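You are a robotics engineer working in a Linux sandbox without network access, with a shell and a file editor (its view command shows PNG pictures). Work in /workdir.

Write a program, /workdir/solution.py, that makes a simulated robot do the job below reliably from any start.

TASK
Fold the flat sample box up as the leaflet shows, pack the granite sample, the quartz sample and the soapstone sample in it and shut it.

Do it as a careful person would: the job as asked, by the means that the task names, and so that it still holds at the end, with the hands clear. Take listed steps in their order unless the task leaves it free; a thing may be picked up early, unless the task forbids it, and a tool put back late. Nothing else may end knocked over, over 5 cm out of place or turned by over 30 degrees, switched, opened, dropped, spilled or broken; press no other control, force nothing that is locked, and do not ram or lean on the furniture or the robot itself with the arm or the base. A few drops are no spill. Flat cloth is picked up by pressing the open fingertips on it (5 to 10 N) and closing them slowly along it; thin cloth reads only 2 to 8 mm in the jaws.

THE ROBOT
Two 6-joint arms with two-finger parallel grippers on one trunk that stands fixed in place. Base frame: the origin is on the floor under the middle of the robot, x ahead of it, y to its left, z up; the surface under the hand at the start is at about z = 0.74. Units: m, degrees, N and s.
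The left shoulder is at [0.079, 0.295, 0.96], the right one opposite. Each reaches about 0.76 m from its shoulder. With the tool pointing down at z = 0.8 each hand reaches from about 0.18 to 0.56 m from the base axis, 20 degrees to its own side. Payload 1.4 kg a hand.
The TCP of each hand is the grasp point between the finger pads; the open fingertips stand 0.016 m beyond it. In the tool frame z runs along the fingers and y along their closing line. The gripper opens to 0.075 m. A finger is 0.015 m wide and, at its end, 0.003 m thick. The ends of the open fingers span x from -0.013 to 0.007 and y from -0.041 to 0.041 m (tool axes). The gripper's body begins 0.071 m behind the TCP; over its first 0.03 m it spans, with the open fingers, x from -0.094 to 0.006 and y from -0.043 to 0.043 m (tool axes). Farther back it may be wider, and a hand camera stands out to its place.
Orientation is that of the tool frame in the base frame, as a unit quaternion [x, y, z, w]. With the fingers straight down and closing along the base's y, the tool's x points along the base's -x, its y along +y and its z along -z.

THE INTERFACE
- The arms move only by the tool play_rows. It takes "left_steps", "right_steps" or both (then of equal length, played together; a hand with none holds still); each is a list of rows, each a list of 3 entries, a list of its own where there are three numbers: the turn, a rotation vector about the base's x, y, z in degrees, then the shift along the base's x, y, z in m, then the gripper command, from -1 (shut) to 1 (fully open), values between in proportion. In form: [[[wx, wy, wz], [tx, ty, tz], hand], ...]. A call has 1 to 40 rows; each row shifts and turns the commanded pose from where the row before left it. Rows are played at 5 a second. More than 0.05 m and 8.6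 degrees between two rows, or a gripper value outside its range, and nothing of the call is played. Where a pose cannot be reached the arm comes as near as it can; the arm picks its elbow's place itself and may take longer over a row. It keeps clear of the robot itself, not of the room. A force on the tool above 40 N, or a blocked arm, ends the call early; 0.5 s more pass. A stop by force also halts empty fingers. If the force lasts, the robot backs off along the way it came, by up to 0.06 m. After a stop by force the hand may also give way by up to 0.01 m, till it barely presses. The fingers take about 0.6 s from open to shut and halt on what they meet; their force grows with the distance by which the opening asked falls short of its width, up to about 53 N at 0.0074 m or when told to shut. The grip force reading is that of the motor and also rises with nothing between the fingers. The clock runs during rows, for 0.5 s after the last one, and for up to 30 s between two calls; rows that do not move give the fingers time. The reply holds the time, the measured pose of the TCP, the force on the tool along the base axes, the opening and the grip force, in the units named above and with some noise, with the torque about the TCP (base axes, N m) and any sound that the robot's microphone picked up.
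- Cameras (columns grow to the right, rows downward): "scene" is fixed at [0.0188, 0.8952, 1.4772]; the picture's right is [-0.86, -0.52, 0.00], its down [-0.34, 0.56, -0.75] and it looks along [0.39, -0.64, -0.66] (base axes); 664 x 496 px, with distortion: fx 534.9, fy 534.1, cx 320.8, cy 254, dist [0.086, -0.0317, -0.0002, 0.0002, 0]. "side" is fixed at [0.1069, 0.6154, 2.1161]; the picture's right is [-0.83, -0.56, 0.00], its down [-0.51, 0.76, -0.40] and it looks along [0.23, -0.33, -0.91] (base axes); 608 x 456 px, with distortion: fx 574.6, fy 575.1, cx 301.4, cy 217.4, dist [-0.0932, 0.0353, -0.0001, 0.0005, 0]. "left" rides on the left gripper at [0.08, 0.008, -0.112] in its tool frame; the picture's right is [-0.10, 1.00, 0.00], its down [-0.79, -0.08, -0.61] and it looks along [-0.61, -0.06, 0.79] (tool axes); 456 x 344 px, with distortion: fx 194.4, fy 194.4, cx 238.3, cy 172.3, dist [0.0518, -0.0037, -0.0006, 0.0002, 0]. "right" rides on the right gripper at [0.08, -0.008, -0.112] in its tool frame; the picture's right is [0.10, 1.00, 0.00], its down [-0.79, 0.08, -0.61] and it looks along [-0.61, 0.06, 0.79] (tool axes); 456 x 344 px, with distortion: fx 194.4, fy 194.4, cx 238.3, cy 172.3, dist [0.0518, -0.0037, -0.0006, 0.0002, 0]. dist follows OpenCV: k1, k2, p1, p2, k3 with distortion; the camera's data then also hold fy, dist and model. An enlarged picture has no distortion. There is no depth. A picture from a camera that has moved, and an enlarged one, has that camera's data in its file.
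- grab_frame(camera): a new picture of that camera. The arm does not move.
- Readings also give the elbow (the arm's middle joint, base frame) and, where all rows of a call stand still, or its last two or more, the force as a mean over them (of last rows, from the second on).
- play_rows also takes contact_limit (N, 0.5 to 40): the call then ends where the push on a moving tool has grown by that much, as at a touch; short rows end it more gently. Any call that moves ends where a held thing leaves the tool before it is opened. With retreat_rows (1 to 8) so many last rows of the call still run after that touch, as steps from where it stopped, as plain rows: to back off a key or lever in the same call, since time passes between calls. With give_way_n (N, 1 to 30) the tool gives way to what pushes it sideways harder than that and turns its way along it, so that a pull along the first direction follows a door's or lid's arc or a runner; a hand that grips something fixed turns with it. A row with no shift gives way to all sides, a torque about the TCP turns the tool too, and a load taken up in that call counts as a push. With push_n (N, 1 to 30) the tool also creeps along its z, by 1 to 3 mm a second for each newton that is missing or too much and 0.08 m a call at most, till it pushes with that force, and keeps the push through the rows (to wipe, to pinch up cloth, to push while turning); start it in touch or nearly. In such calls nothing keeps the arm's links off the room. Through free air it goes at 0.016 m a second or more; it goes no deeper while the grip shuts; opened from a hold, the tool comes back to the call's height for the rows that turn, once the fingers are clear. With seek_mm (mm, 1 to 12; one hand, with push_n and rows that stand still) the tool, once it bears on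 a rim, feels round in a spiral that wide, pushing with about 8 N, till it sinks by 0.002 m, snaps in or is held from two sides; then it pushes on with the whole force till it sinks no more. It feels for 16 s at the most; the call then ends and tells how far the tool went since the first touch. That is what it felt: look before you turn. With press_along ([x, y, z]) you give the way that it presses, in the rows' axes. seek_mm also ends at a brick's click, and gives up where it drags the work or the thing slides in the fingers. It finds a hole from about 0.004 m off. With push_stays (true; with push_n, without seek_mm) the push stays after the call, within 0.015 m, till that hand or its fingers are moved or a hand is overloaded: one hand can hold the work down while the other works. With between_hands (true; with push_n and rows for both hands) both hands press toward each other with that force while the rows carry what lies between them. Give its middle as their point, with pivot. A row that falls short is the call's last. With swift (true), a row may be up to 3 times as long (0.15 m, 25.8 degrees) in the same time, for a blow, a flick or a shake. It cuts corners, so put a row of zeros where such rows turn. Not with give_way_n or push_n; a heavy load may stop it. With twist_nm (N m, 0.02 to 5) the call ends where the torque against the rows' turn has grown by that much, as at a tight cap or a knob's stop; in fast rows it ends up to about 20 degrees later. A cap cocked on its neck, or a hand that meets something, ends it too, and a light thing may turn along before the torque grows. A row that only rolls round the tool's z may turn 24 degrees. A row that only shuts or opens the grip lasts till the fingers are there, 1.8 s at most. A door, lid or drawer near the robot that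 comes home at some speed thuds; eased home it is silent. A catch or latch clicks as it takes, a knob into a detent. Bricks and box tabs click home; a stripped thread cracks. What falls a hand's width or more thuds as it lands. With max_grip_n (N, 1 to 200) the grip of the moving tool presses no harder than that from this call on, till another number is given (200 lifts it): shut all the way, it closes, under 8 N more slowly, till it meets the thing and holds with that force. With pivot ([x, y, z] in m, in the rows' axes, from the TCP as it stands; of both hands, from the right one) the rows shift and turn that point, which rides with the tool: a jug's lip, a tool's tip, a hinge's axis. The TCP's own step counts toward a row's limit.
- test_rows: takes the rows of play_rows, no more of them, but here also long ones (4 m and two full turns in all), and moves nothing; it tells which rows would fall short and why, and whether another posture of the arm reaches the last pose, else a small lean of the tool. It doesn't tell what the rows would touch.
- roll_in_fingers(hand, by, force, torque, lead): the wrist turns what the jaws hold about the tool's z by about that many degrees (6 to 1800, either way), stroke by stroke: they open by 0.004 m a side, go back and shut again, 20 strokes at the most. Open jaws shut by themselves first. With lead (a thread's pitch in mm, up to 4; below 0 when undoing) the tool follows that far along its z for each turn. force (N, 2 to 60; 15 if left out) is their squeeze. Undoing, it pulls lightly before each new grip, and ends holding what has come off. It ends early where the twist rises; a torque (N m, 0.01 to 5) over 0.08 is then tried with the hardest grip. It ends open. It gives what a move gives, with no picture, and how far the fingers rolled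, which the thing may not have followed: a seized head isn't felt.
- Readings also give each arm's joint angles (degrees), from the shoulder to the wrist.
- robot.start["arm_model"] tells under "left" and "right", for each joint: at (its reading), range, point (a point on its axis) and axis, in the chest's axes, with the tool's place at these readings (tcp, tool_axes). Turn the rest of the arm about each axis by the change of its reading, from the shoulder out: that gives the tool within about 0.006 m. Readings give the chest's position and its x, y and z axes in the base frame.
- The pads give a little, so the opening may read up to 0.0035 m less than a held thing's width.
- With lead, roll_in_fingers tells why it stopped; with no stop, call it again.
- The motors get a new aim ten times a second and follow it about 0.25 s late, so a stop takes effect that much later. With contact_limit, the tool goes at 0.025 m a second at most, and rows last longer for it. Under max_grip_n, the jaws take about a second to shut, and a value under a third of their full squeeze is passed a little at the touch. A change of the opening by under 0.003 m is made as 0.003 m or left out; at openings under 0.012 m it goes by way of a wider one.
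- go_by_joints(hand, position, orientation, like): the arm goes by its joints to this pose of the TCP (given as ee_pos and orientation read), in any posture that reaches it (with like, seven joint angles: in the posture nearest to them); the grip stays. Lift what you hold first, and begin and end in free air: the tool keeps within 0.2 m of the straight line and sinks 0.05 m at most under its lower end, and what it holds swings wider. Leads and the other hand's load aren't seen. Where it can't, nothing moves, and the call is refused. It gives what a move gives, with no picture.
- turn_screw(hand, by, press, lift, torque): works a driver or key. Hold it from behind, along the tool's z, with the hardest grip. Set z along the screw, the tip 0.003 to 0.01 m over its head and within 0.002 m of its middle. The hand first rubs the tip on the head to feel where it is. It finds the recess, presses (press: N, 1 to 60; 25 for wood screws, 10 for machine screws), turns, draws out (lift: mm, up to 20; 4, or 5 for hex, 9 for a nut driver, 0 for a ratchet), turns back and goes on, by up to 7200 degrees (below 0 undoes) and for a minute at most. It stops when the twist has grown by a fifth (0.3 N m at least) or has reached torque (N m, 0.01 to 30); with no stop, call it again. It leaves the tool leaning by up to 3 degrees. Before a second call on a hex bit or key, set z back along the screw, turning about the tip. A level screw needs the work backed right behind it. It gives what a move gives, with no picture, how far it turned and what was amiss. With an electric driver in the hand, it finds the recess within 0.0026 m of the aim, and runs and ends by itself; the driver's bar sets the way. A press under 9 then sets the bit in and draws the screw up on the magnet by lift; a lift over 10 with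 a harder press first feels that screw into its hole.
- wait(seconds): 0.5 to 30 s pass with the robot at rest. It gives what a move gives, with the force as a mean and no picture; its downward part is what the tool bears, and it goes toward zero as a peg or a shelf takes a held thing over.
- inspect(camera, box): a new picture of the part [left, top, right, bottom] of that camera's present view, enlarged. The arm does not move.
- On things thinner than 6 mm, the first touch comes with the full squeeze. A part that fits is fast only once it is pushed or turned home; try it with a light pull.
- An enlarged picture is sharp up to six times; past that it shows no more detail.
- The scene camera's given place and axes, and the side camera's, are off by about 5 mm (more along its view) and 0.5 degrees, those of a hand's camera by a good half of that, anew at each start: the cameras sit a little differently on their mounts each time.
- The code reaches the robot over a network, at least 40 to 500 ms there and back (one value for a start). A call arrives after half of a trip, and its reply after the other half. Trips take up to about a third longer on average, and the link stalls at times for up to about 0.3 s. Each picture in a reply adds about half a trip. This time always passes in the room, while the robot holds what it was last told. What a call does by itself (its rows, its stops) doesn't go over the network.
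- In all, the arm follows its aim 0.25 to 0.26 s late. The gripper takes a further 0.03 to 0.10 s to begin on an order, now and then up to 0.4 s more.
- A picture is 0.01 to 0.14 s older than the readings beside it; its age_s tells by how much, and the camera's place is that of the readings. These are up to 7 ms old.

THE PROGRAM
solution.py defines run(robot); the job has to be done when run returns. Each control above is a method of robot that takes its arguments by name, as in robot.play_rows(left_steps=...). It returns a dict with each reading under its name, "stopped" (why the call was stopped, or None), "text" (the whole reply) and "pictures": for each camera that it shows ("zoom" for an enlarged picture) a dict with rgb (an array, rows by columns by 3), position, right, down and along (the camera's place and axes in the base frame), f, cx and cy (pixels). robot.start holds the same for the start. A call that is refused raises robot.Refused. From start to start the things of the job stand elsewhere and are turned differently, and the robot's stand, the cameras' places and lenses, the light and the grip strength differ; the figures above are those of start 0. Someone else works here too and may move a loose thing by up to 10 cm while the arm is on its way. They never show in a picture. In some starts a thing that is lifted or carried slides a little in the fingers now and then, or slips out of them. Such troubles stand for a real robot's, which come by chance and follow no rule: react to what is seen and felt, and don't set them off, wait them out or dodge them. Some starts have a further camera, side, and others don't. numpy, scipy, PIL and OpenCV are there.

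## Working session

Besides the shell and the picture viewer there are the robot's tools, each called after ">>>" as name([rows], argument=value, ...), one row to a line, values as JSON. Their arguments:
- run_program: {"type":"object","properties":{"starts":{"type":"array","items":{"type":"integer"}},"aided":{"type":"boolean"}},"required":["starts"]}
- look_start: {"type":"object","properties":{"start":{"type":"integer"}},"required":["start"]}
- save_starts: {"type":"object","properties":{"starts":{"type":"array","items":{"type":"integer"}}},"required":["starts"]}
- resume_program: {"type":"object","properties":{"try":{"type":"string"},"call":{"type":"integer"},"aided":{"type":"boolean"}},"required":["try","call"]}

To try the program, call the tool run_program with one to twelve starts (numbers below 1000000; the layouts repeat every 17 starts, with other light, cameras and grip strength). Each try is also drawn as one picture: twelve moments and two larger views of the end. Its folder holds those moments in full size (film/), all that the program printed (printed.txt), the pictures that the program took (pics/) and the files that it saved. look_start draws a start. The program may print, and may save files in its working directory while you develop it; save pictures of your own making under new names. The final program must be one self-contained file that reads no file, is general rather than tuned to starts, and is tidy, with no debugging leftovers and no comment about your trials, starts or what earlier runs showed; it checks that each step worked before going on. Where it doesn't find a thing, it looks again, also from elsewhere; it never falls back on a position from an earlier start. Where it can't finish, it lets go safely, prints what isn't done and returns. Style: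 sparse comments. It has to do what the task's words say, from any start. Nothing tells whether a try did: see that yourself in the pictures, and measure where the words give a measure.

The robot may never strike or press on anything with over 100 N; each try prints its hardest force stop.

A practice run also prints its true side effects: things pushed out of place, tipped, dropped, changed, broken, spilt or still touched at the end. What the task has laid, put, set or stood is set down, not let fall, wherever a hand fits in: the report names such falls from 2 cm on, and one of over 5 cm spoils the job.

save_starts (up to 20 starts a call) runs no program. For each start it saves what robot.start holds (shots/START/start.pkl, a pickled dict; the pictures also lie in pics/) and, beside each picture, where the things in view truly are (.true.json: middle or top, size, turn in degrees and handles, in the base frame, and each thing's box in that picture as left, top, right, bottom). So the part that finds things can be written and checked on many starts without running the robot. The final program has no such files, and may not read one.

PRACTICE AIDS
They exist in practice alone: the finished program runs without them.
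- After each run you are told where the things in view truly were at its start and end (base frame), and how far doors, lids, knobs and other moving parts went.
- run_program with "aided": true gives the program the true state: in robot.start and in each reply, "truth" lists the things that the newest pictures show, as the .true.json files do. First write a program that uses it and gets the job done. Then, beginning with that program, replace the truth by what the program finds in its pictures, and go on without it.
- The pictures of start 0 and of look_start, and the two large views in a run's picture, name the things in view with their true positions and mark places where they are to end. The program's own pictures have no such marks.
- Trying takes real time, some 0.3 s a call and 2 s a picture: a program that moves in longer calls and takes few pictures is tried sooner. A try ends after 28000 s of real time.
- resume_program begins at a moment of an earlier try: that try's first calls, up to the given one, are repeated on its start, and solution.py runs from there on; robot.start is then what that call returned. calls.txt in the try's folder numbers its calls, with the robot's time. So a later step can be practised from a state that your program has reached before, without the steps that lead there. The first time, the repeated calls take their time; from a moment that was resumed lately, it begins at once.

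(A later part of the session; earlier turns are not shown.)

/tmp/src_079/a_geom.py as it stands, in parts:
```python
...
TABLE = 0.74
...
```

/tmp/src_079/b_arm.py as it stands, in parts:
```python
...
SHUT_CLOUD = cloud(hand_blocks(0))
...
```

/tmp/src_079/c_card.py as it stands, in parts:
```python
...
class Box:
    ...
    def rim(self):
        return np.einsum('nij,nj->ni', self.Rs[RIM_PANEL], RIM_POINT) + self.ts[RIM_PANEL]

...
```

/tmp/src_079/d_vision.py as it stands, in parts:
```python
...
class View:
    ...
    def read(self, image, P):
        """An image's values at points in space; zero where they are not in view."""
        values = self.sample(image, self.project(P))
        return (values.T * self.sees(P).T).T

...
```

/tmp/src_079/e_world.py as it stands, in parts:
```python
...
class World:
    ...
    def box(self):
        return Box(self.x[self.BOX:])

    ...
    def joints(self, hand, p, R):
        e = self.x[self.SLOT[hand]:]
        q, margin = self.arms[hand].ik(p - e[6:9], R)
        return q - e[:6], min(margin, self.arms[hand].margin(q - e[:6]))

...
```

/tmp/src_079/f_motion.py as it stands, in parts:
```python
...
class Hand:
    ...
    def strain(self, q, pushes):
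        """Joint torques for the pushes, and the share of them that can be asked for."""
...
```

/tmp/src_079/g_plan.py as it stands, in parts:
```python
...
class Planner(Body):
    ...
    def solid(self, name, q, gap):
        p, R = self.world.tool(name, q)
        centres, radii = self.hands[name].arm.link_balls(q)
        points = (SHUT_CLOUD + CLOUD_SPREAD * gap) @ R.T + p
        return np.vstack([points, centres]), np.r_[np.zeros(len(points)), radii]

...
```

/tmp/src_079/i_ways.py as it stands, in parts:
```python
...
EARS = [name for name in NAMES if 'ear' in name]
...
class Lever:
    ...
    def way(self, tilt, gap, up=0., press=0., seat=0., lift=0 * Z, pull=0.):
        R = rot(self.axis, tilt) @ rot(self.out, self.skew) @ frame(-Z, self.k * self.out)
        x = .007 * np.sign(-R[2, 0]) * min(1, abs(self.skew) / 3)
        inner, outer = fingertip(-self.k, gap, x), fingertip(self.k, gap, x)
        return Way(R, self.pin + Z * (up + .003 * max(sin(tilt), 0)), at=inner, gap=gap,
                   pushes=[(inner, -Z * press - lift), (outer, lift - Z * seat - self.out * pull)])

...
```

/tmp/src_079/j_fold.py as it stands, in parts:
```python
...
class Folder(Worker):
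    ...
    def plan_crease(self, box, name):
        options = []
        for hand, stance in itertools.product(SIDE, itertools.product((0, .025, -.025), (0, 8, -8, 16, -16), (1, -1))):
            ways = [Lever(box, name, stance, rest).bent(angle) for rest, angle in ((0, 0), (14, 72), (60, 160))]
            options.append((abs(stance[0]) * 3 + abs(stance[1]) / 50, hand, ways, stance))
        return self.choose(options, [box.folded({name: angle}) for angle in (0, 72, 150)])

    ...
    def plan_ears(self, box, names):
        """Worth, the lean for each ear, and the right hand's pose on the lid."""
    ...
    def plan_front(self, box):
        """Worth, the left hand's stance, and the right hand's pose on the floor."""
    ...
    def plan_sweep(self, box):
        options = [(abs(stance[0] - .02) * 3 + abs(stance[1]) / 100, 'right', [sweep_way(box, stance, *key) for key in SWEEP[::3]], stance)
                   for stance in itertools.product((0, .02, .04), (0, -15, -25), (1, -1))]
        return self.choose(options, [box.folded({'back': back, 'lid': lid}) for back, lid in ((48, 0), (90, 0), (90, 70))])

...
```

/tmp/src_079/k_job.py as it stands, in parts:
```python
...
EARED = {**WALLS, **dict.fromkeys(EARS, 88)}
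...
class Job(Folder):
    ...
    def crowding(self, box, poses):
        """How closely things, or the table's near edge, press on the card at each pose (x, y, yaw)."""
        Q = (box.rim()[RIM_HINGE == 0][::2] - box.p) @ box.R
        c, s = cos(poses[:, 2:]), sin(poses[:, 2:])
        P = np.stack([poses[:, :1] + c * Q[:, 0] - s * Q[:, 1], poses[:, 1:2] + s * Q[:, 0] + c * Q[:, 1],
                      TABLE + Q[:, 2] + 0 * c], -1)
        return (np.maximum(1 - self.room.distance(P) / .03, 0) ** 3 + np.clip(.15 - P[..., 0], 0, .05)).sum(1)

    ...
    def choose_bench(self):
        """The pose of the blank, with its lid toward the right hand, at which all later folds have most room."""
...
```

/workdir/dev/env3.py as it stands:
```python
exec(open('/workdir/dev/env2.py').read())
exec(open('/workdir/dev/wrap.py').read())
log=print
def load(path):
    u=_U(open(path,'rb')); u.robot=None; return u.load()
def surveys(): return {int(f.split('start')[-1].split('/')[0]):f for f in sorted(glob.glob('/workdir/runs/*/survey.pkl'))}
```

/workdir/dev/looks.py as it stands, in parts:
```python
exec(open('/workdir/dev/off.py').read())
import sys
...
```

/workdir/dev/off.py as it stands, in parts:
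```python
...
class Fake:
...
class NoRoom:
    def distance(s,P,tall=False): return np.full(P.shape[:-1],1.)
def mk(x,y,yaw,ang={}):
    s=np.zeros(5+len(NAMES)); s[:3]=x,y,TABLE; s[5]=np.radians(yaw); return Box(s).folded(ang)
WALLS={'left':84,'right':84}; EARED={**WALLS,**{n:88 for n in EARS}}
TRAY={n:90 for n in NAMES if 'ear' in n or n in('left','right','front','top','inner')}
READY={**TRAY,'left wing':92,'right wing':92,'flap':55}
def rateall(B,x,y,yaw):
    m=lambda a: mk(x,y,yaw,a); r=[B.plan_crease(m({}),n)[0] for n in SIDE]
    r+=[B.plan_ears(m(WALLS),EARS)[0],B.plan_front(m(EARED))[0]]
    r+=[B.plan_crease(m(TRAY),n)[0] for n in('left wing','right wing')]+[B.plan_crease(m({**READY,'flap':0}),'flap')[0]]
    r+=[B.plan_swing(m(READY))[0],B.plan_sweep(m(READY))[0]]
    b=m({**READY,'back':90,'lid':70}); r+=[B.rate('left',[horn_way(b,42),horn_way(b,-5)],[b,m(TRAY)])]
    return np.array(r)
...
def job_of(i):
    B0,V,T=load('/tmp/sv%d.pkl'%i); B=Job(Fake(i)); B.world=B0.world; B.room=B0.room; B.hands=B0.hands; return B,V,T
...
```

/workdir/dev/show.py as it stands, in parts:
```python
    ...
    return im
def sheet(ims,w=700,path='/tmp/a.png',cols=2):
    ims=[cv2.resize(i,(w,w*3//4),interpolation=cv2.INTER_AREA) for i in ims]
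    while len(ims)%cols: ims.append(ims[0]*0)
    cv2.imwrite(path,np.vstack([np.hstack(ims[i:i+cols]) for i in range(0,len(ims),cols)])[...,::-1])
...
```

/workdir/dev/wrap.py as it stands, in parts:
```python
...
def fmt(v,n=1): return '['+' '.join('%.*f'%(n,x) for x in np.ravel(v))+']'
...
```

>>> run_program(starts=[5,6,7,8,10,13,16], aided=true)

```text
start 5: the program ran to its end; ended at 24 s after 21 calls; force stops 0; side effects: none; picture: runs/080_start5/film.png
truly, at the start (base frame, m): flat sample box middle [0.427, 0.203, 0.741], turned -82.0 degrees; granite sample middle [0.448, -0.008, 0.764], turned -106.0 degrees; flat sample box inside top [0.429, 0.203, 0.743], turned -82.0 degrees; quartz sample middle [0.424, -0.082, 0.764], turned -111.0 degrees; soapstone sample middle [0.4, -0.157, 0.764], turned -107.0 degrees; stone sample board middle [0.424, -0.082, 0.747], turned -108.0 degrees; flat sample box wall top middle [0.3, 0.186, 0.741], turned to -0.0 degrees (shut 90.0, open 0.0); flat sample box inner wall middle [0.276, 0.182, 0.741], turned to 0.0 degrees (shut 90.0, open 0.0); flat sample box front wall middle [0.325, 0.189, 0.741], turned to -0.0 degrees (shut 90.0, open 0.0); flat sample box right front ear middle [0.339, 0.072, 0.741], turned to -0.0 degrees (shut 90.0, open 0.0); flat sample box right side middle [0.443, 0.086, 0.741], turned to 0.0 degrees (shut 90.0, open 0.0); flat sample box left front ear middle [0.307, 0.306, 0.741], turned to -0.0 degrees (shut 90.0, open 0.0); flat sample box left side middle [0.411, 0.32, 0.741], turned to 0.0 degrees (shut 90.0, open 0.0); flat sample box back wall middle [0.53, 0.217, 0.741], turned to -0.0 degrees (shut 90.0, open 0.0); flat sample box right back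 ear middle [0.545, 0.1, 0.741], turned to 0.0 degrees (shut 90.0, open 0.0); flat sample box left back ear middle [0.513, 0.334, 0.741], turned to 0.0 degrees (shut 90.0, open 0.0)
truly, at the end (base frame, m): flat sample box middle [0.427, 0.203, 0.741], turned -82.0 degrees; granite sample middle [0.448, -0.008, 0.764], turned -106.0 degrees; flat sample box inside top [0.429, 0.203, 0.743], turned -82.0 degrees; quartz sample middle [0.424, -0.082, 0.764], turned -111.0 degrees; soapstone sample middle [0.4, -0.157, 0.764], turned -107.0 degrees; flat sample box left front ear middle [0.307, 0.306, 0.741], turned to -0.0 degrees (shut 90.0, open 0.0); stone sample board middle [0.424, -0.082, 0.747], turned -108.0 degrees; flat sample box left side middle [0.411, 0.32, 0.741], turned to 0.0 degrees (shut 90.0, open 0.0)
truly, parts that move: flat sample box wall top turns from 90 (shut) to 0 (open) degrees: -0 at the start, -0 to -0 on the way, -0 at the end; flat sample box inner wall turns from 90 (shut) to 0 (open) degrees: 0 at the start, 0 to 0 on the way, 0 at the end; flat sample box front wall turns from 90 (shut) to 0 (open) degrees: -0 at the start, -0 to -0 on the way, -0 at the end; flat sample box right front ear turns from 90 (shut) to 0 (open) degrees: -0 at the start, -0 to -0 on the way, -0 at the end; flat sample box right side turns from 90 (shut) to 0 (open) degrees: 0 at the start, 0 to 0 on the way, 0 at the end; flat sample box left front ear turns from 90 (shut) to 0 (open) degrees: -0 at the start, -0 to -0 on the way, -0 at the end; flat sample box left side turns from 90 (shut) to 0 (open) degrees: 0 at the start, 0 to 0 on the way, 0 at the end; flat sample box back wall turns from 90 (shut) to 0 (open) degrees: -0 at the start, -0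 to -0 on the way, -0 at the end
DONE

start 6: the program ran to its end; ended at 29 s after 21 calls; force stops 0; side effects: none; picture: runs/080_start6/film.png
truly, at the start (base frame, m): flat sample box middle [0.481, 0.151, 0.741], turned -65.0 degrees; granite sample middle [0.425, -0.078, 0.764], turned -89.0 degrees; flat sample box inside top [0.482, 0.151, 0.743], turned -65.0 degrees; quartz sample middle [0.424, -0.156, 0.764], turned -94.0 degrees; soapstone sample middle [0.423, -0.234, 0.764], turned -90.0 degrees; flat sample box inner wall middle [0.343, 0.085, 0.741], turned to 0.0 degrees (shut 90.0, open 0.0); flat sample box wall top middle [0.365, 0.096, 0.741], turned to -0.0 degrees (shut 90.0, open 0.0); stone sample board middle [0.424, -0.156, 0.747], turned -91.0 degrees; flat sample box front wall middle [0.387, 0.106, 0.741], turned to -0.0 degrees (shut 90.0, open 0.0); flat sample box left front ear middle [0.335, 0.212, 0.741], turned to -0.0 degrees (shut 90.0, open 0.0); flat sample box right front ear middle [0.436, -0.001, 0.741], turned to -0.0 degrees (shut 90.0, open 0.0); flat sample box left side middle [0.43, 0.257, 0.741], turned to 0.0 degrees (shut 90.0, open 0.0); flat sample box right side middle [0.531, 0.044, 0.741], turned to 0.0 degrees (shut 90.0, open 0.0); flat sample box back wall middle [0.574, 0.195, 0.741], turned to -0.0 degrees (shut 90.0, open 0.0); flat sample box left back ear middle [0.523, 0.301, 0.741], turned to 0.0 degrees (shut 90.0, open 0.0); flat sample box right back ear middle [0.624, 0.088, 0.741], turned to 0.0 degrees (shut 90.0, open 0.0)
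truly, at the end (base frame, m): flat sample box middle [0.481, 0.151, 0.741], turned -65.0 degrees; granite sample middle [0.425, -0.078, 0.764], turned -89.0 degrees; flat sample box inside top [0.482, 0.151, 0.743], turned -65.0 degrees; quartz sample middle [0.424, -0.156, 0.764], turned -94.0 degrees; soapstone sample middle [0.423, -0.234, 0.764], turned -90.0 degrees; stone sample board middle [0.424, -0.156, 0.747], turned -91.0 degrees; flat sample box left front ear middle [0.335, 0.212, 0.741], turned to -0.0 degrees (shut 90.0, open 0.0)
truly, parts that move: flat sample box inner wall turns from 90 (shut) to 0 (open) degrees: 0 at the start, 0 to 0 on the way, 0 at the end; flat sample box wall top turns from 90 (shut) to 0 (open) degrees: -0 at the start, -0 to -0 on the way, -0 at the end; flat sample box front wall turns from 90 (shut) to 0 (open) degrees: -0 at the start, -0 to -0 on the way, -0 at the end; flat sample box left front ear turns from 90 (shut) to 0 (open) degrees: -0 at the start, -0 to -0 on the way, -0 at the end; flat sample box right front ear turns from 90 (shut) to 0 (open) degrees: -0 at the start, -0 to -0 on the way, -0 at the end; flat sample box left side turns from 90 (shut) to 0 (open) degrees: 0 at the start, 0 to 0 on the way, 0 at the end; flat sample box right side turns from 90 (shut) to 0 (open) degrees: 0 at the start, 0 to 0 on the way, 0 at the end; flat sample box back wall turns from 90 (shut) to 0 (open) degrees: -0 at the start, -0 to -0 on the way, -0 at the end
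DONE

start 7: the program ran to its end; ended at 29 s after 21 calls; force stops 0; side effects: none; picture: runs/080_start7/film.png
truly, at the start (base frame, m): flat sample box middle [0.379, 0.18, 0.741], turned -76.0 degrees; granite sample middle [0.416, -0.199, 0.764], turned 114.0 degrees; flat sample box inside top [0.38, 0.18, 0.743], turned -76.0 degrees; quartz sample middle [0.388, -0.126, 0.764], turned 109.0 degrees; soapstone sample middle [0.359, -0.054, 0.764], turned 113.0 degrees; stone sample board middle [0.388, -0.126, 0.747], turned 112.0 degrees; flat sample box front wall middle [0.279, 0.154, 0.741], turned to -0.0 degrees (shut 90.0, open 0.0); flat sample box left side middle [0.349, 0.295, 0.741], turned to 0.0 degrees (shut 90.0, open 0.0); flat sample box wall top middle [0.255, 0.148, 0.741], turned to -0.0 degrees (shut 90.0, open 0.0); flat sample box left front ear middle [0.247, 0.268, 0.741], turned to -0.0 degrees (shut 90.0, open 0.0); flat sample box inner wall middle [0.231, 0.142, 0.741], turned to 0.0 degrees (shut 90.0, open 0.0); flat sample box back wall middle [0.479, 0.206, 0.741], turned to -0.0 degrees (shut 90.0, open 0.0); flat sample box right side middle [0.408, 0.066, 0.741], turned to 0.0 degrees (shut 90.0, open 0.0); flat sample box right front ear middle [0.306, 0.04, 0.741], turned to -0.0 degrees (shut 90.0, open 0.0); flat sample box left back ear middle [0.449, 0.32, 0.741], turned to 0.0 degrees (shut 90.0, open 0.0); flat sample box right back ear middle [0.507, 0.091, 0.741], turned to 0.0 degrees (shut 90.0, open 0.0)
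truly, at the end (base frame, m): flat sample box middle [0.379, 0.18, 0.741], turned -76.0 degrees; granite sample middle [0.416, -0.199, 0.764], turned 114.0 degrees; flat sample box inside top [0.38, 0.18, 0.743], turned -76.0 degrees; quartz sample middle [0.388, -0.126, 0.764], turned 109.0 degrees; soapstone sample middle [0.359, -0.054, 0.764], turned 113.0 degrees; stone sample board middle [0.388, -0.126, 0.747], turned 112.0 degrees; flat sample box left front ear middle [0.247, 0.268, 0.741], turned to -0.0 degrees (shut 90.0, open 0.0); flat sample box left side middle [0.349, 0.295, 0.741], turned to 0.0 degrees (shut 90.0, open 0.0); scrap tray middle [0.6, -0.195, 0.753], turned -90.0 degrees; flat sample box left back ear middle [0.449, 0.32, 0.741], turned to 0.0 degrees (shut 90.0, open 0.0)
truly, parts that move: flat sample box front wall turns from 90 (shut) to 0 (open) degrees: -0 at the start, -0 to -0 on the way, -0 at the end; flat sample box left side turns from 90 (shut) to 0 (open) degrees: 0 at the start, 0 to 0 on the way, 0 at the end; flat sample box wall top turns from 90 (shut) to 0 (open) degrees: -0 at the start, -0 to -0 on the way, -0 at the end; flat sample box left front ear turns from 90 (shut) to 0 (open) degrees: -0 at the start, -0 to -0 on the way, -0 at the end; flat sample box inner wall turns from 90 (shut) to 0 (open) degrees: 0 at the start, 0 to 0 on the way, 0 at the end; flat sample box back wall turns from 90 (shut) to 0 (open) degrees: -0 at the start, -0 to -0 on the way, -0 at the end; flat sample box right side turns from 90 (shut) to 0 (open) degrees: 0 at the start, 0 to 0 on the way, 0 at the end; flat sample box right front ear turns from 90 (shut) to 0 (open) degrees: -0 at the start, -0 to -0 on the way, -0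 at the end
DONE

start 8: the program ran to its end; ended at 31 s after 21 calls; force stops 0; side effects: none; picture: runs/080_start8/film.png
truly, at the start (base frame, m): flat sample box middle [0.424, 0.183, 0.741], turned -85.0 degrees; granite sample middle [0.473, -0.099, 0.764], turned 10.0 degrees; flat sample box inside top [0.426, 0.183, 0.743], turned -85.0 degrees; quartz sample middle [0.55, -0.088, 0.764], turned 5.0 degrees; soapstone sample middle [0.627, -0.077, 0.764], turned 9.0 degrees; flat sample box front wall middle [0.321, 0.173, 0.741], turned to -0.0 degrees (shut 90.0, open 0.0); flat sample box left side middle [0.413, 0.3, 0.741], turned to 0.0 degrees (shut 90.0, open 0.0); flat sample box wall top middle [0.297, 0.171, 0.741], turned to -0.0 degrees (shut 90.0, open 0.0); flat sample box left front ear middle [0.309, 0.29, 0.741], turned to -0.0 degrees (shut 90.0, open 0.0); flat sample box inner wall middle [0.272, 0.169, 0.741], turned to -0.0 degrees (shut 90.0, open 0.0); flat sample box right front ear middle [0.33, 0.055, 0.741], turned to -0.0 degrees (shut 90.0, open 0.0); flat sample box back wall middle [0.527, 0.192, 0.741], turned to -0.0 degrees (shut 90.0, open 0.0); flat sample box left back ear middle [0.516, 0.309, 0.741], turned to 0.0 degrees (shut 90.0, open 0.0); flat sample box right side middle [0.435, 0.065, 0.741], turned to 0.0 degrees (shut 90.0, open 0.0); stone sample board middle [0.55, -0.088, 0.747], turned 8.0 degrees; flat sample box right back ear middle [0.537, 0.075, 0.741], turned to 0.0 degrees (shut 90.0, open 0.0)
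truly, at the end (base frame, m): flat sample box middle [0.424, 0.183, 0.741], turned -85.0 degrees; granite sample middle [0.473, -0.099, 0.764], turned 10.0 degrees; flat sample box inside top [0.426, 0.183, 0.743], turned -85.0 degrees; quartz sample middle [0.55, -0.088, 0.764], turned 5.0 degrees; soapstone sample middle [0.627, -0.077, 0.764], turned 9.0 degrees; flat sample box left front ear middle [0.309, 0.29, 0.741], turned to -0.0 degrees (shut 90.0, open 0.0); flat sample box left side middle [0.413, 0.3, 0.741], turned to 0.0 degrees (shut 90.0, open 0.0); scrap tray middle [0.65, -0.295, 0.753], turned -90.0 degrees; stone sample board middle [0.55, -0.088, 0.747], turned 8.0 degrees
truly, parts that move: flat sample box front wall turns from 90 (shut) to 0 (open) degrees: -0 at the start, -0 to -0 on the way, -0 at the end; flat sample box left side turns from 90 (shut) to 0 (open) degrees: 0 at the start, 0 to 0 on the way, 0 at the end; flat sample box wall top turns from 90 (shut) to 0 (open) degrees: -0 at the start, -0 to -0 on the way, -0 at the end; flat sample box left front ear turns from 90 (shut) to 0 (open) degrees: -0 at the start, -0 to -0 on the way, -0 at the end; flat sample box inner wall turns from 90 (shut) to 0 (open) degrees: -0 at the start, -0 to -0 on the way, -0 at the end; flat sample box right front ear turns from 90 (shut) to 0 (open) degrees: -0 at the start, -0 to -0 on the way, -0 at the end; flat sample box back wall turns from 90 (shut) to 0 (open) degrees: -0 at the start, -0 to -0 on the way, -0 at the end; flat sample box left back ear turns from 90 (shut) to 0 (open) degrees: 0 at the start, 0 to 0 on the way, 0 at the end
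DONE

start 10: the program ran to its end; ended at 26 s after 21 calls; force stops 0; side effects: none; picture: runs/080_start10/film.png
truly, at the start (base frame, m): flat sample box middle [0.441, 0.18, 0.741], turned -87.0 degrees; granite sample middle [0.319, -0.104, 0.764], turned -1.0 degrees; flat sample box inside top [0.443, 0.181, 0.743], turned -87.0 degrees; quartz sample middle [0.397, -0.108, 0.764], turned -6.0 degrees; soapstone sample middle [0.475, -0.112, 0.764], turned -2.0 degrees; flat sample box wall top middle [0.313, 0.174, 0.741], turned to -0.0 degrees (shut 90.0, open 0.0); flat sample box inner wall middle [0.289, 0.173, 0.741], turned to 0.0 degrees (shut 90.0, open 0.0); flat sample box front wall middle [0.338, 0.176, 0.741], turned to -0.0 degrees (shut 90.0, open 0.0); flat sample box right front ear middle [0.342, 0.058, 0.741], turned to -0.0 degrees (shut 90.0, open 0.0); flat sample box left front ear middle [0.33, 0.293, 0.741], turned to -0.0 degrees (shut 90.0, open 0.0); flat sample box right side middle [0.447, 0.062, 0.741], turned to 0.0 degrees (shut 90.0, open 0.0); flat sample box left side middle [0.436, 0.299, 0.741], turned to 0.0 degrees (shut 90.0, open 0.0); flat sample box back wall middle [0.544, 0.185, 0.741], turned to -0.0 degrees (shut 90.0, open 0.0); flat sample box right back ear middle [0.549, 0.068, 0.741], turned to 0.0 degrees (shut 90.0, open 0.0); stone sample board middle [0.397, -0.108, 0.747], turned -3.0 degrees; flat sample box left back ear middle [0.538, 0.303, 0.741], turned to 0.0 degrees (shut 90.0, open 0.0)
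truly, at the end (base frame, m): flat sample box middle [0.441, 0.18, 0.741], turned -87.0 degrees; granite sample middle [0.319, -0.104, 0.764], turned -1.0 degrees; flat sample box inside top [0.443, 0.181, 0.743], turned -87.0 degrees; quartz sample middle [0.397, -0.108, 0.764], turned -6.0 degrees; soapstone sample middle [0.475, -0.112, 0.764], turned -2.0 degrees; stone sample board middle [0.397, -0.108, 0.747], turned -3.0 degrees; flat sample box left front ear middle [0.33, 0.293, 0.741], turned to -0.0 degrees (shut 90.0, open 0.0); scrap tray middle [0.6, -0.245, 0.753], turned -90.0 degrees; flat sample box left side middle [0.436, 0.299, 0.741], turned to 0.0 degrees (shut 90.0, open 0.0)
truly, parts that move: flat sample box wall top turns from 90 (shut) to 0 (open) degrees: -0 at the start, -0 to -0 on the way, -0 at the end; flat sample box inner wall turns from 90 (shut) to 0 (open) degrees: 0 at the start, 0 to 0 on the way, 0 at the end; flat sample box front wall turns from 90 (shut) to 0 (open) degrees: -0 at the start, -0 to -0 on the way, -0 at the end; flat sample box right front ear turns from 90 (shut) to 0 (open) degrees: -0 at the start, -0 to -0 on the way, -0 at the end; flat sample box left front ear turns from 90 (shut) to 0 (open) degrees: -0 at the start, -0 to -0 on the way, -0 at the end; flat sample box right side turns from 90 (shut) to 0 (open) degrees: 0 at the start, 0 to 0 on the way, 0 at the end; flat sample box left side turns from 90 (shut) to 0 (open) degrees: 0 at the start, 0 to 0 on the way, 0 at the end; flat sample box back wall turns from 90 (shut) to 0 (open) degrees: -0 at the start, -0 to -0 on the way, -0 at the end
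DONE

start 13: the program ran to its end; ended at 21 s after 21 calls; force stops 0; side effects: none; picture: runs/080_start13/film.png
truly, at the start (base frame, m): flat sample box middle [0.375, 0.187, 0.741], turned -98.0 degrees; granite sample middle [0.355, -0.05, 0.764], turned -87.0 degrees; flat sample box inside top [0.376, 0.187, 0.743], turned -98.0 degrees; quartz sample middle [0.356, -0.128, 0.764], turned -92.0 degrees; soapstone sample middle [0.358, -0.206, 0.764], turned -88.0 degrees; flat sample box right front ear middle [0.255, 0.084, 0.741], turned to -0.0 degrees (shut 90.0, open 0.0); flat sample box front wall middle [0.272, 0.201, 0.741], turned to -0.0 degrees (shut 90.0, open 0.0); flat sample box right side middle [0.359, 0.07, 0.741], turned to 0.0 degrees (shut 90.0, open 0.0); flat sample box wall top middle [0.247, 0.204, 0.741], turned to -0.0 degrees (shut 90.0, open 0.0); flat sample box inner wall middle [0.223, 0.207, 0.741], turned to 0.0 degrees (shut 90.0, open 0.0); stone sample board middle [0.356, -0.128, 0.747], turned -89.0 degrees; flat sample box right back ear middle [0.461, 0.057, 0.741], turned to 0.0 degrees (shut 90.0, open 0.0); flat sample box back wall middle [0.477, 0.174, 0.741], turned to -0.0 degrees (shut 90.0, open 0.0); flat sample box left front ear middle [0.286, 0.318, 0.741], turned to -0.0 degrees (shut 90.0, open 0.0); flat sample box left side middle [0.39, 0.305, 0.741], turned to 0.0 degrees (shut 90.0, open 0.0); flat sample box left back ear middle [0.492, 0.291, 0.741], turned to 0.0 degrees (shut 90.0, open 0.0)
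truly, at the end (base frame, m): flat sample box middle [0.375, 0.187, 0.741], turned -98.0 degrees; granite sample middle [0.355, -0.05, 0.764], turned -87.0 degrees; flat sample box inside top [0.376, 0.187, 0.743], turned -98.0 degrees; quartz sample middle [0.356, -0.128, 0.764], turned -92.0 degrees; soapstone sample middle [0.358, -0.206, 0.764], turned -88.0 degrees; stone sample board middle [0.356, -0.128, 0.747], turned -89.0 degrees; flat sample box left front ear middle [0.286, 0.318, 0.741], turned to -0.0 degrees (shut 90.0, open 0.0); scrap tray middle [0.55, -0.245, 0.753], turned -90.0 degrees; flat sample box left side middle [0.39, 0.305, 0.741], turned to 0.0 degrees (shut 90.0, open 0.0); flat sample box inner wall middle [0.223, 0.207, 0.741], turned to 0.0 degrees (shut 90.0, open 0.0); flat sample box wall top middle [0.247, 0.204, 0.741], turned to -0.0 degrees (shut 90.0, open 0.0); flat sample box front wall middle [0.272, 0.201, 0.741], turned to -0.0 degrees (shut 90.0, open 0.0)
truly, parts that move: flat sample box right front ear turns from 90 (shut) to 0 (open) degrees: -0 at the start, -0 to -0 on the way, -0 at the end; flat sample box front wall turns from 90 (shut) to 0 (open) degrees: -0 at the start, -0 to -0 on the way, -0 at the end; flat sample box right side turns from 90 (shut) to 0 (open) degrees: 0 at the start, 0 to 0 on the way, 0 at the end; flat sample box wall top turns from 90 (shut) to 0 (open) degrees: -0 at the start, -0 to -0 on the way, -0 at the end; flat sample box inner wall turns from 90 (shut) to 0 (open) degrees: 0 at the start, 0 to 0 on the way, 0 at the end; flat sample box right back ear turns from 90 (shut) to 0 (open) degrees: 0 at the start, 0 to 0 on the way, 0 at the end; flat sample box back wall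 turns from 90 (shut) to 0 (open) degrees: -0 at the start, -0 to -0 on the way, -0 at the end; flat sample box left front ear turns from 90 (shut) to 0 (open) degrees: -0 at the start, -0 to -0 on the way, -0 at the end
DONE

start 16: the program ran to its end; ended at 23 s after 21 calls; force stops 0; side effects: none; picture: runs/080_start16/film.png
truly, at the start (base frame, m): flat sample box middle [0.44, 0.229, 0.741], turned -119.0 degrees; granite sample middle [0.399, -0.015, 0.764], turned -107.0 degrees; flat sample box inside top [0.442, 0.228, 0.743], turned -119.0 degrees; quartz sample middle [0.374, -0.088, 0.764], turned -112.0 degrees; soapstone sample middle [0.349, -0.162, 0.764], turned -108.0 degrees; flat sample box right front ear middle [0.291, 0.176, 0.741], turned to -0.0 degrees (shut 90.0, open 0.0); flat sample box right side middle [0.384, 0.126, 0.741], turned to 0.0 degrees (shut 90.0, open 0.0); flat sample box front wall middle [0.35, 0.279, 0.741], turned to -0.0 degrees (shut 90.0, open 0.0); flat sample box wall top middle [0.328, 0.291, 0.741], turned to -0.0 degrees (shut 90.0, open 0.0); flat sample box inner wall middle [0.307, 0.302, 0.741], turned to 0.0 degrees (shut 90.0, open 0.0); flat sample box right back ear middle [0.474, 0.077, 0.741], turned to 0.0 degrees (shut 90.0, open 0.0); stone sample board middle [0.374, -0.088, 0.747], turned -109.0 degrees; flat sample box back wall middle [0.531, 0.18, 0.741], turned to -0.0 degrees (shut 90.0, open 0.0); flat sample box left front ear middle [0.405, 0.383, 0.741], turned to -0.0 degrees (shut 90.0, open 0.0); flat sample box left side middle [0.497, 0.333, 0.741], turned to 0.0 degrees (shut 90.0, open 0.0); flat sample box left back ear middle [0.587, 0.284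, 0.741], turned to 0.0 degrees (shut 90.0, open 0.0)
truly, at the end (base frame, m): flat sample box middle [0.44, 0.229, 0.741], turned -119.0 degrees; granite sample middle [0.399, -0.015, 0.764], turned -107.0 degrees; flat sample box inside top [0.442, 0.228, 0.743], turned -119.0 degrees; quartz sample middle [0.374, -0.088, 0.764], turned -112.0 degrees; soapstone sample middle [0.349, -0.162, 0.764], turned -108.0 degrees; flat sample box inner wall middle [0.307, 0.302, 0.741], turned to 0.0 degrees (shut 90.0, open 0.0); flat sample box left front ear middle [0.405, 0.383, 0.741], turned to -0.0 degrees (shut 90.0, open 0.0); stone sample board middle [0.374, -0.088, 0.747], turned -109.0 degrees; flat sample box wall top middle [0.328, 0.291, 0.741], turned to -0.0 degrees (shut 90.0, open 0.0); flat sample box front wall middle [0.35, 0.279, 0.741], turned to -0.0 degrees (shut 90.0, open 0.0); scrap tray middle [0.6, -0.245, 0.753], turned -90.0 degrees; flat sample box left side middle [0.497, 0.333, 0.741], turned to 0.0 degrees (shut 90.0, open 0.0)
truly, parts that move: flat sample box right front ear turns from 90 (shut) to 0 (open) degrees: -0 at the start, -0 to -0 on the way, -0 at the end; flat sample box right side turns from 90 (shut) to 0 (open) degrees: 0 at the start, 0 to 0 on the way, 0 at the end; flat sample box front wall turns from 90 (shut) to 0 (open) degrees: -0 at the start, -0 to -0 on the way, -0 at the end; flat sample box wall top turns from 90 (shut) to 0 (open) degrees: -0 at the start, -0 to -0 on the way, -0 at the end; flat sample box inner wall turns from 90 (shut) to 0 (open) degrees: 0 at the start, 0 to 0 on the way, 0 at the end; flat sample box right back ear turns from 90 (shut) to 0 (open) degrees: 0 at the start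, 0 to 0 on the way, 0 at the end; flat sample box back wall turns from 90 (shut) to 0 (open) degrees: -0 at the start, -0 to -0 on the way, -0 at the end; flat sample box left front ear turns from 90 (shut) to 0 (open) degrees: -0 at the start, -0 to -0 on the way, -0 at the end
DONE
```

```bash
cd /workdir; ./lg 080 90 | grep -v checkpoint | cut -c1-50 | paste - - - - - | sed 's/true[^\t]*//g; s/stone //g'; cat >> dev/off.py <<'E'
def job(i):
    f=sorted(glob.glob('/workdir/runs/0[5-9]?_start%d/ck_21.pkl'%i)+glob.glob('/workdir/runs/1??_start%d/ck_21.pkl'%i))
    if f:
        B=load(f[-1])[0]; B.robot=Fake(i); return B
    return job_of(i)[0]
E
cat > /tmp/b1.py <<'E'
exec(open('/workdir/dev/off.py').read())
import time
ims=[]
for i in range(17):
    B=job(i); t=time.time(); log=lambda *a:None; b=B.choose_bench(); 
    print(i,fmt(b,3),fmt(rateall(B,*b)[2:],2),'crowd %.2f'%B.crowding(B.box,b[None])[0],'%.0fs'%(time.time()-t),flush=True)
    im=np.zeros((60,100,3),np.uint8)+255; im[B.room.footprint]=(150,150,150); im[B.room.fields[1][:,:,0]==0]=(60,60,160)
    im=cv2.resize(im,None,fx=4,fy=4,interpolation=0)
    for bx,c in((B.box,(0,160,0)),(mk(*b,WALLS),(220,0,0))):
        for p in bx.rim(): cv2.circle(im,(int((p[1]+.32)*400+2),int((p[0]-.25)*400+2)),1,c,-1)
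    im=np.ascontiguousarray(im[::-1,::-1]); cv2.putText(im,str(i),(5,20),0,.7,(0,0,0),2); im[0]=0; im[:,0]=0; ims.append(im)
ims+=[ims[0]*0]*3
cv2.imwrite('/tmp/a.png',np.vstack([np.hstack(ims[i:i+4]) for i in range(0,20,4)])[...,::-1])
E
OMP_NUM_THREADS=1 python3 /tmp/b1.py
```

```text
#### 080_start10	locate ['0.73', '0.18']	  granite 0.77 err [2 -6] -0 	  quartz 0.67 err [-3 -2] 1 	  soap0.58 err [2 4] 1 
end 	#### 080_start13	locate ['0.77', '0.17']	  granite 0.64 err [3 3] 0 	  quartz 0.60 err [4 -2] 2 
  soap0.58 err [3 3] 0 	end 	#### 080_start16	locate ['0.75', '0.18']	  granite 0.54 err [2 5] 2 
  quartz 0.59 err [-0 5] 1 	  soap0.54 err [2 5] -2 	end 	#### 080_start5	locate ['0.71', '0.19']
  granite 0.61 err [-5 1] 0 	  quartz 0.57 err [-3 1] 2 	  soap0.53 err [0 -1] -0 	end 	#### 080_start6
locate ['0.74', '0.18']	  granite 0.56 err [-2 4] 0 	  quartz 0.62 err [3 3] -0 	  soap0.51 err [-12 5] 1 	end 
#### 080_start7	locate ['0.78', '0.15']	  granite 0.60 err [4 0] -0 	  quartz 0.68 err [6 0] -1 	  soap0.59 err [6 1] 0 
end 	#### 080_start8	locate ['0.72', '0.19']	  granite 0.60 err [-1 2] 0 	  quartz 0.61 err [1 5] 2 
  soap0.54 err [1 7] 3 	end 			
0 [0.379 0.330 -180.000] [0.76 0.87 1.00 0.92 0.93 0.85 0.79 1.00] crowd 0.00 10s
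1 [0.355 0.315 -180.000] [0.80 0.90 1.00 0.76 0.93 0.85 0.98 1.00] crowd 0.00 8s
2 [0.355 0.375 -176.000] [-0.30 -0.56 1.00 0.73 0.93 0.85 0.31 1.00] crowd 0.25 14s
3 [0.367 0.360 -180.000] [0.79 0.30 1.00 0.84 0.93 0.85 0.57 1.00] crowd 0.35 15s
4 [0.355 0.360 -180.000] [0.88 0.42 1.00 0.60 0.93 0.85 0.79 0.24] crowd 0.58 27s
5 [0.355 0.375 -176.000] [-0.30 0.03 1.00 0.78 0.93 0.85 0.43 1.00] crowd 0.22 23s
6 [0.379 0.315 -176.000] [0.88 0.87 1.00 0.79 0.93 0.85 0.79 1.00] crowd 0.00 6s
7 [0.379 0.345 -176.000] [0.76 0.86 1.00 0.89 0.93 0.85 0.73 1.00] crowd 0.11 8s
8 [0.379 0.315 -176.000] [0.88 0.97 1.00 1.00 0.93 0.85 0.94 1.00] crowd 0.00 9s
9 [0.379 0.330 -184.000] [0.88 0.88 1.00 0.82 0.93 0.85 0.87 1.00] crowd 0.07 7s
10 [0.379 0.315 -180.000] [0.76 0.87 1.00 0.95 0.93 0.85 0.79 1.00] crowd 0.00 8s
11 [0.379 0.315 -180.000] [0.80 0.95 1.00 0.87 0.93 0.85 0.94 1.00] crowd 0.00 8s
12 [0.379 0.330 -176.000] [0.88 0.92 1.00 0.85 0.93 0.85 0.79 1.00] crowd 0.02 7s
13 [0.355 0.345 -180.000] [0.78 0.87 1.00 0.77 0.93 0.85 0.79 1.00] crowd 0.04 9s
14 [0.379 0.315 -176.000] [0.88 0.97 1.00 0.84 0.93 0.85 0.93 1.00] crowd 0.00 7s
15 [0.355 0.375 -180.000] [0.65 0.37 1.00 0.80 0.93 0.85 0.83 0.87] crowd 0.11 27s
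16 [0.367 0.375 -180.000] [0.78 0.52 1.00 0.89 0.93 0.85 0.82 0.95] crowd 0.33 22s
```

View /tmp/a.png

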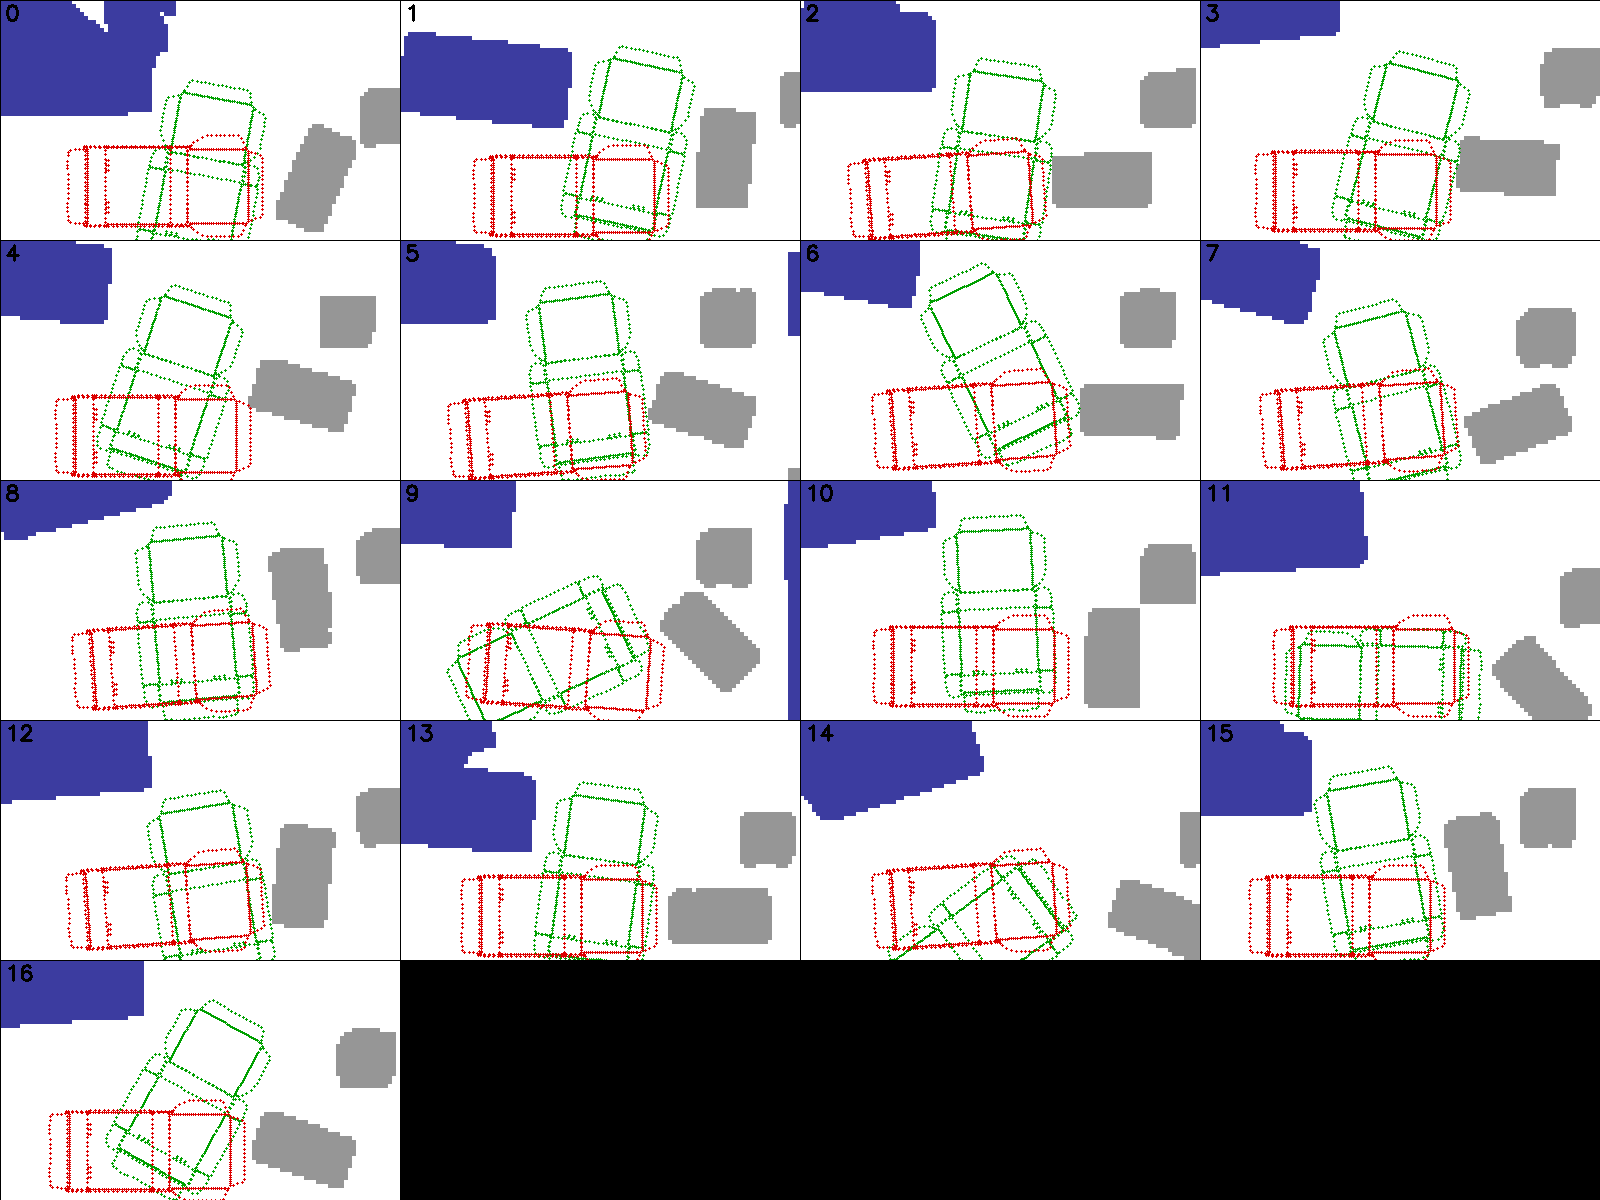

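```bash
cd /workdir; cat > /tmp/b2.py <<'E'
exec(open('/workdir/dev/off.py').read())
log=lambda *a:None
B=job(2); room=B.room
def parts(B,name,way,box,other):
    q,m=B.world.joints(name,way.p,way.R); P,r=B.solid(name,q,way.gap); n=len(SHUT_CLOUD)
    body=np.r_[SHUT_CLOUD[:,2]<-.05,np.ones(len(P)-n,bool)]
    return dict(margin=m,q=fmt(np.degrees(q),0),card=(box.distance(P[body])-r[body]).min()*1e3,table=((P[body,2]-r[body]).min()-TABLE)*1e3,
      things=(np.where(body,B.room.distance(P),B.room.distance(P,True))-r).min()*1e3,other=((cdist(P,other[0])-r[:,None]-other[1]).min()-.025)*1e3,share=B.hands[name].strain(q,way.pushes)[1])
def show(d): return ' '.join('%s=%s'%(k,v if isinstance(v,str) else '%.2f'%v) for k,v in d.items())
if __name__=='__main__':
  B.room=NoRoom()
  for yaw in(-186,-180,-174,-168):
    for y in(.36,.375,.39):
        print(yaw,y,*[fmt([B.plan_ears(mk(x,y,yaw,WALLS),EARS)[0],B.plan_front(mk(x,y,yaw,EARED))[0],B.plan_crease(mk(x,y,yaw,TRAY),'right wing')[0],B.plan_sweep(mk(x,y,yaw,READY))[0]],2) for x in(.34,.355,.37,.385)],flush=True)
E
OMP_NUM_THREADS=1 python3 /tmp/b2.py
```

```text
-186 0.36 [-0.30 0.72 -0.30 1.00] [-0.30 0.55 -0.30 1.00] [0.88 0.30 0.52 0.94] [0.88 -0.09 0.83 0.85]
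-186 0.375 [-0.30 0.23 -0.30 0.91] [-0.30 -0.13 -0.30 0.79] [0.88 -0.93 0.52 0.60] [0.88 -1.36 0.80 0.37]
-186 0.39 [-0.30 -1.05 -0.30 0.48] [-0.30 -1.42 -0.30 0.25] [0.69 -1.83 0.53 -0.07] [0.74 -2.26 0.78 -0.85]
-180 0.36 [-0.30 0.74 0.70 0.72] [0.88 0.51 0.73 0.73] [0.88 0.21 0.73 0.50] [0.88 -0.28 0.72 0.39]
-180 0.375 [-0.30 0.21 0.62 0.75] [0.88 -0.21 0.72 0.65] [0.88 -1.03 0.74 0.55] [0.88 -1.49 0.74 0.44]
-180 0.39 [-0.30 -1.06 0.52 0.60] [0.88 -1.47 0.71 0.38] [0.88 -1.91 0.74 0.09] [0.88 -2.37 0.83 -0.50]
-174 0.36 [-0.30 0.62 0.76 0.73] [-0.30 0.34 0.76 0.56] [0.88 -0.06 0.75 0.40] [0.88 -0.97 0.66 0.39]
-174 0.375 [-0.30 0.02 0.75 0.43] [-0.30 -0.84 0.74 0.36] [0.88 -1.31 0.74 0.31] [0.88 -1.81 0.64 0.31]
-174 0.39 [-0.30 -1.27 0.73 0.31] [-0.30 -1.71 0.73 0.31] [0.88 -2.18 0.73 0.24] [0.88 -2.60 0.68 -0.03]
-168 0.36 [-0.30 0.37 0.79 0.55] [-0.30 -0.04 0.78 0.43] [-0.30 -0.96 0.71 0.39] [0.88 -1.50 0.68 0.31]
-168 0.375 [-0.30 -0.80 0.78 0.31] [-0.30 -1.28 0.77 0.37] [-0.30 -1.80 0.69 0.31] [0.88 -1.89 0.65 0.28]
-168 0.39 [-0.30 -1.67 0.76 0.31] [-0.30 -2.15 0.75 0.31] [-0.30 -2.06 0.67 0.31] [0.88 -1.96 0.62 0.13]
```

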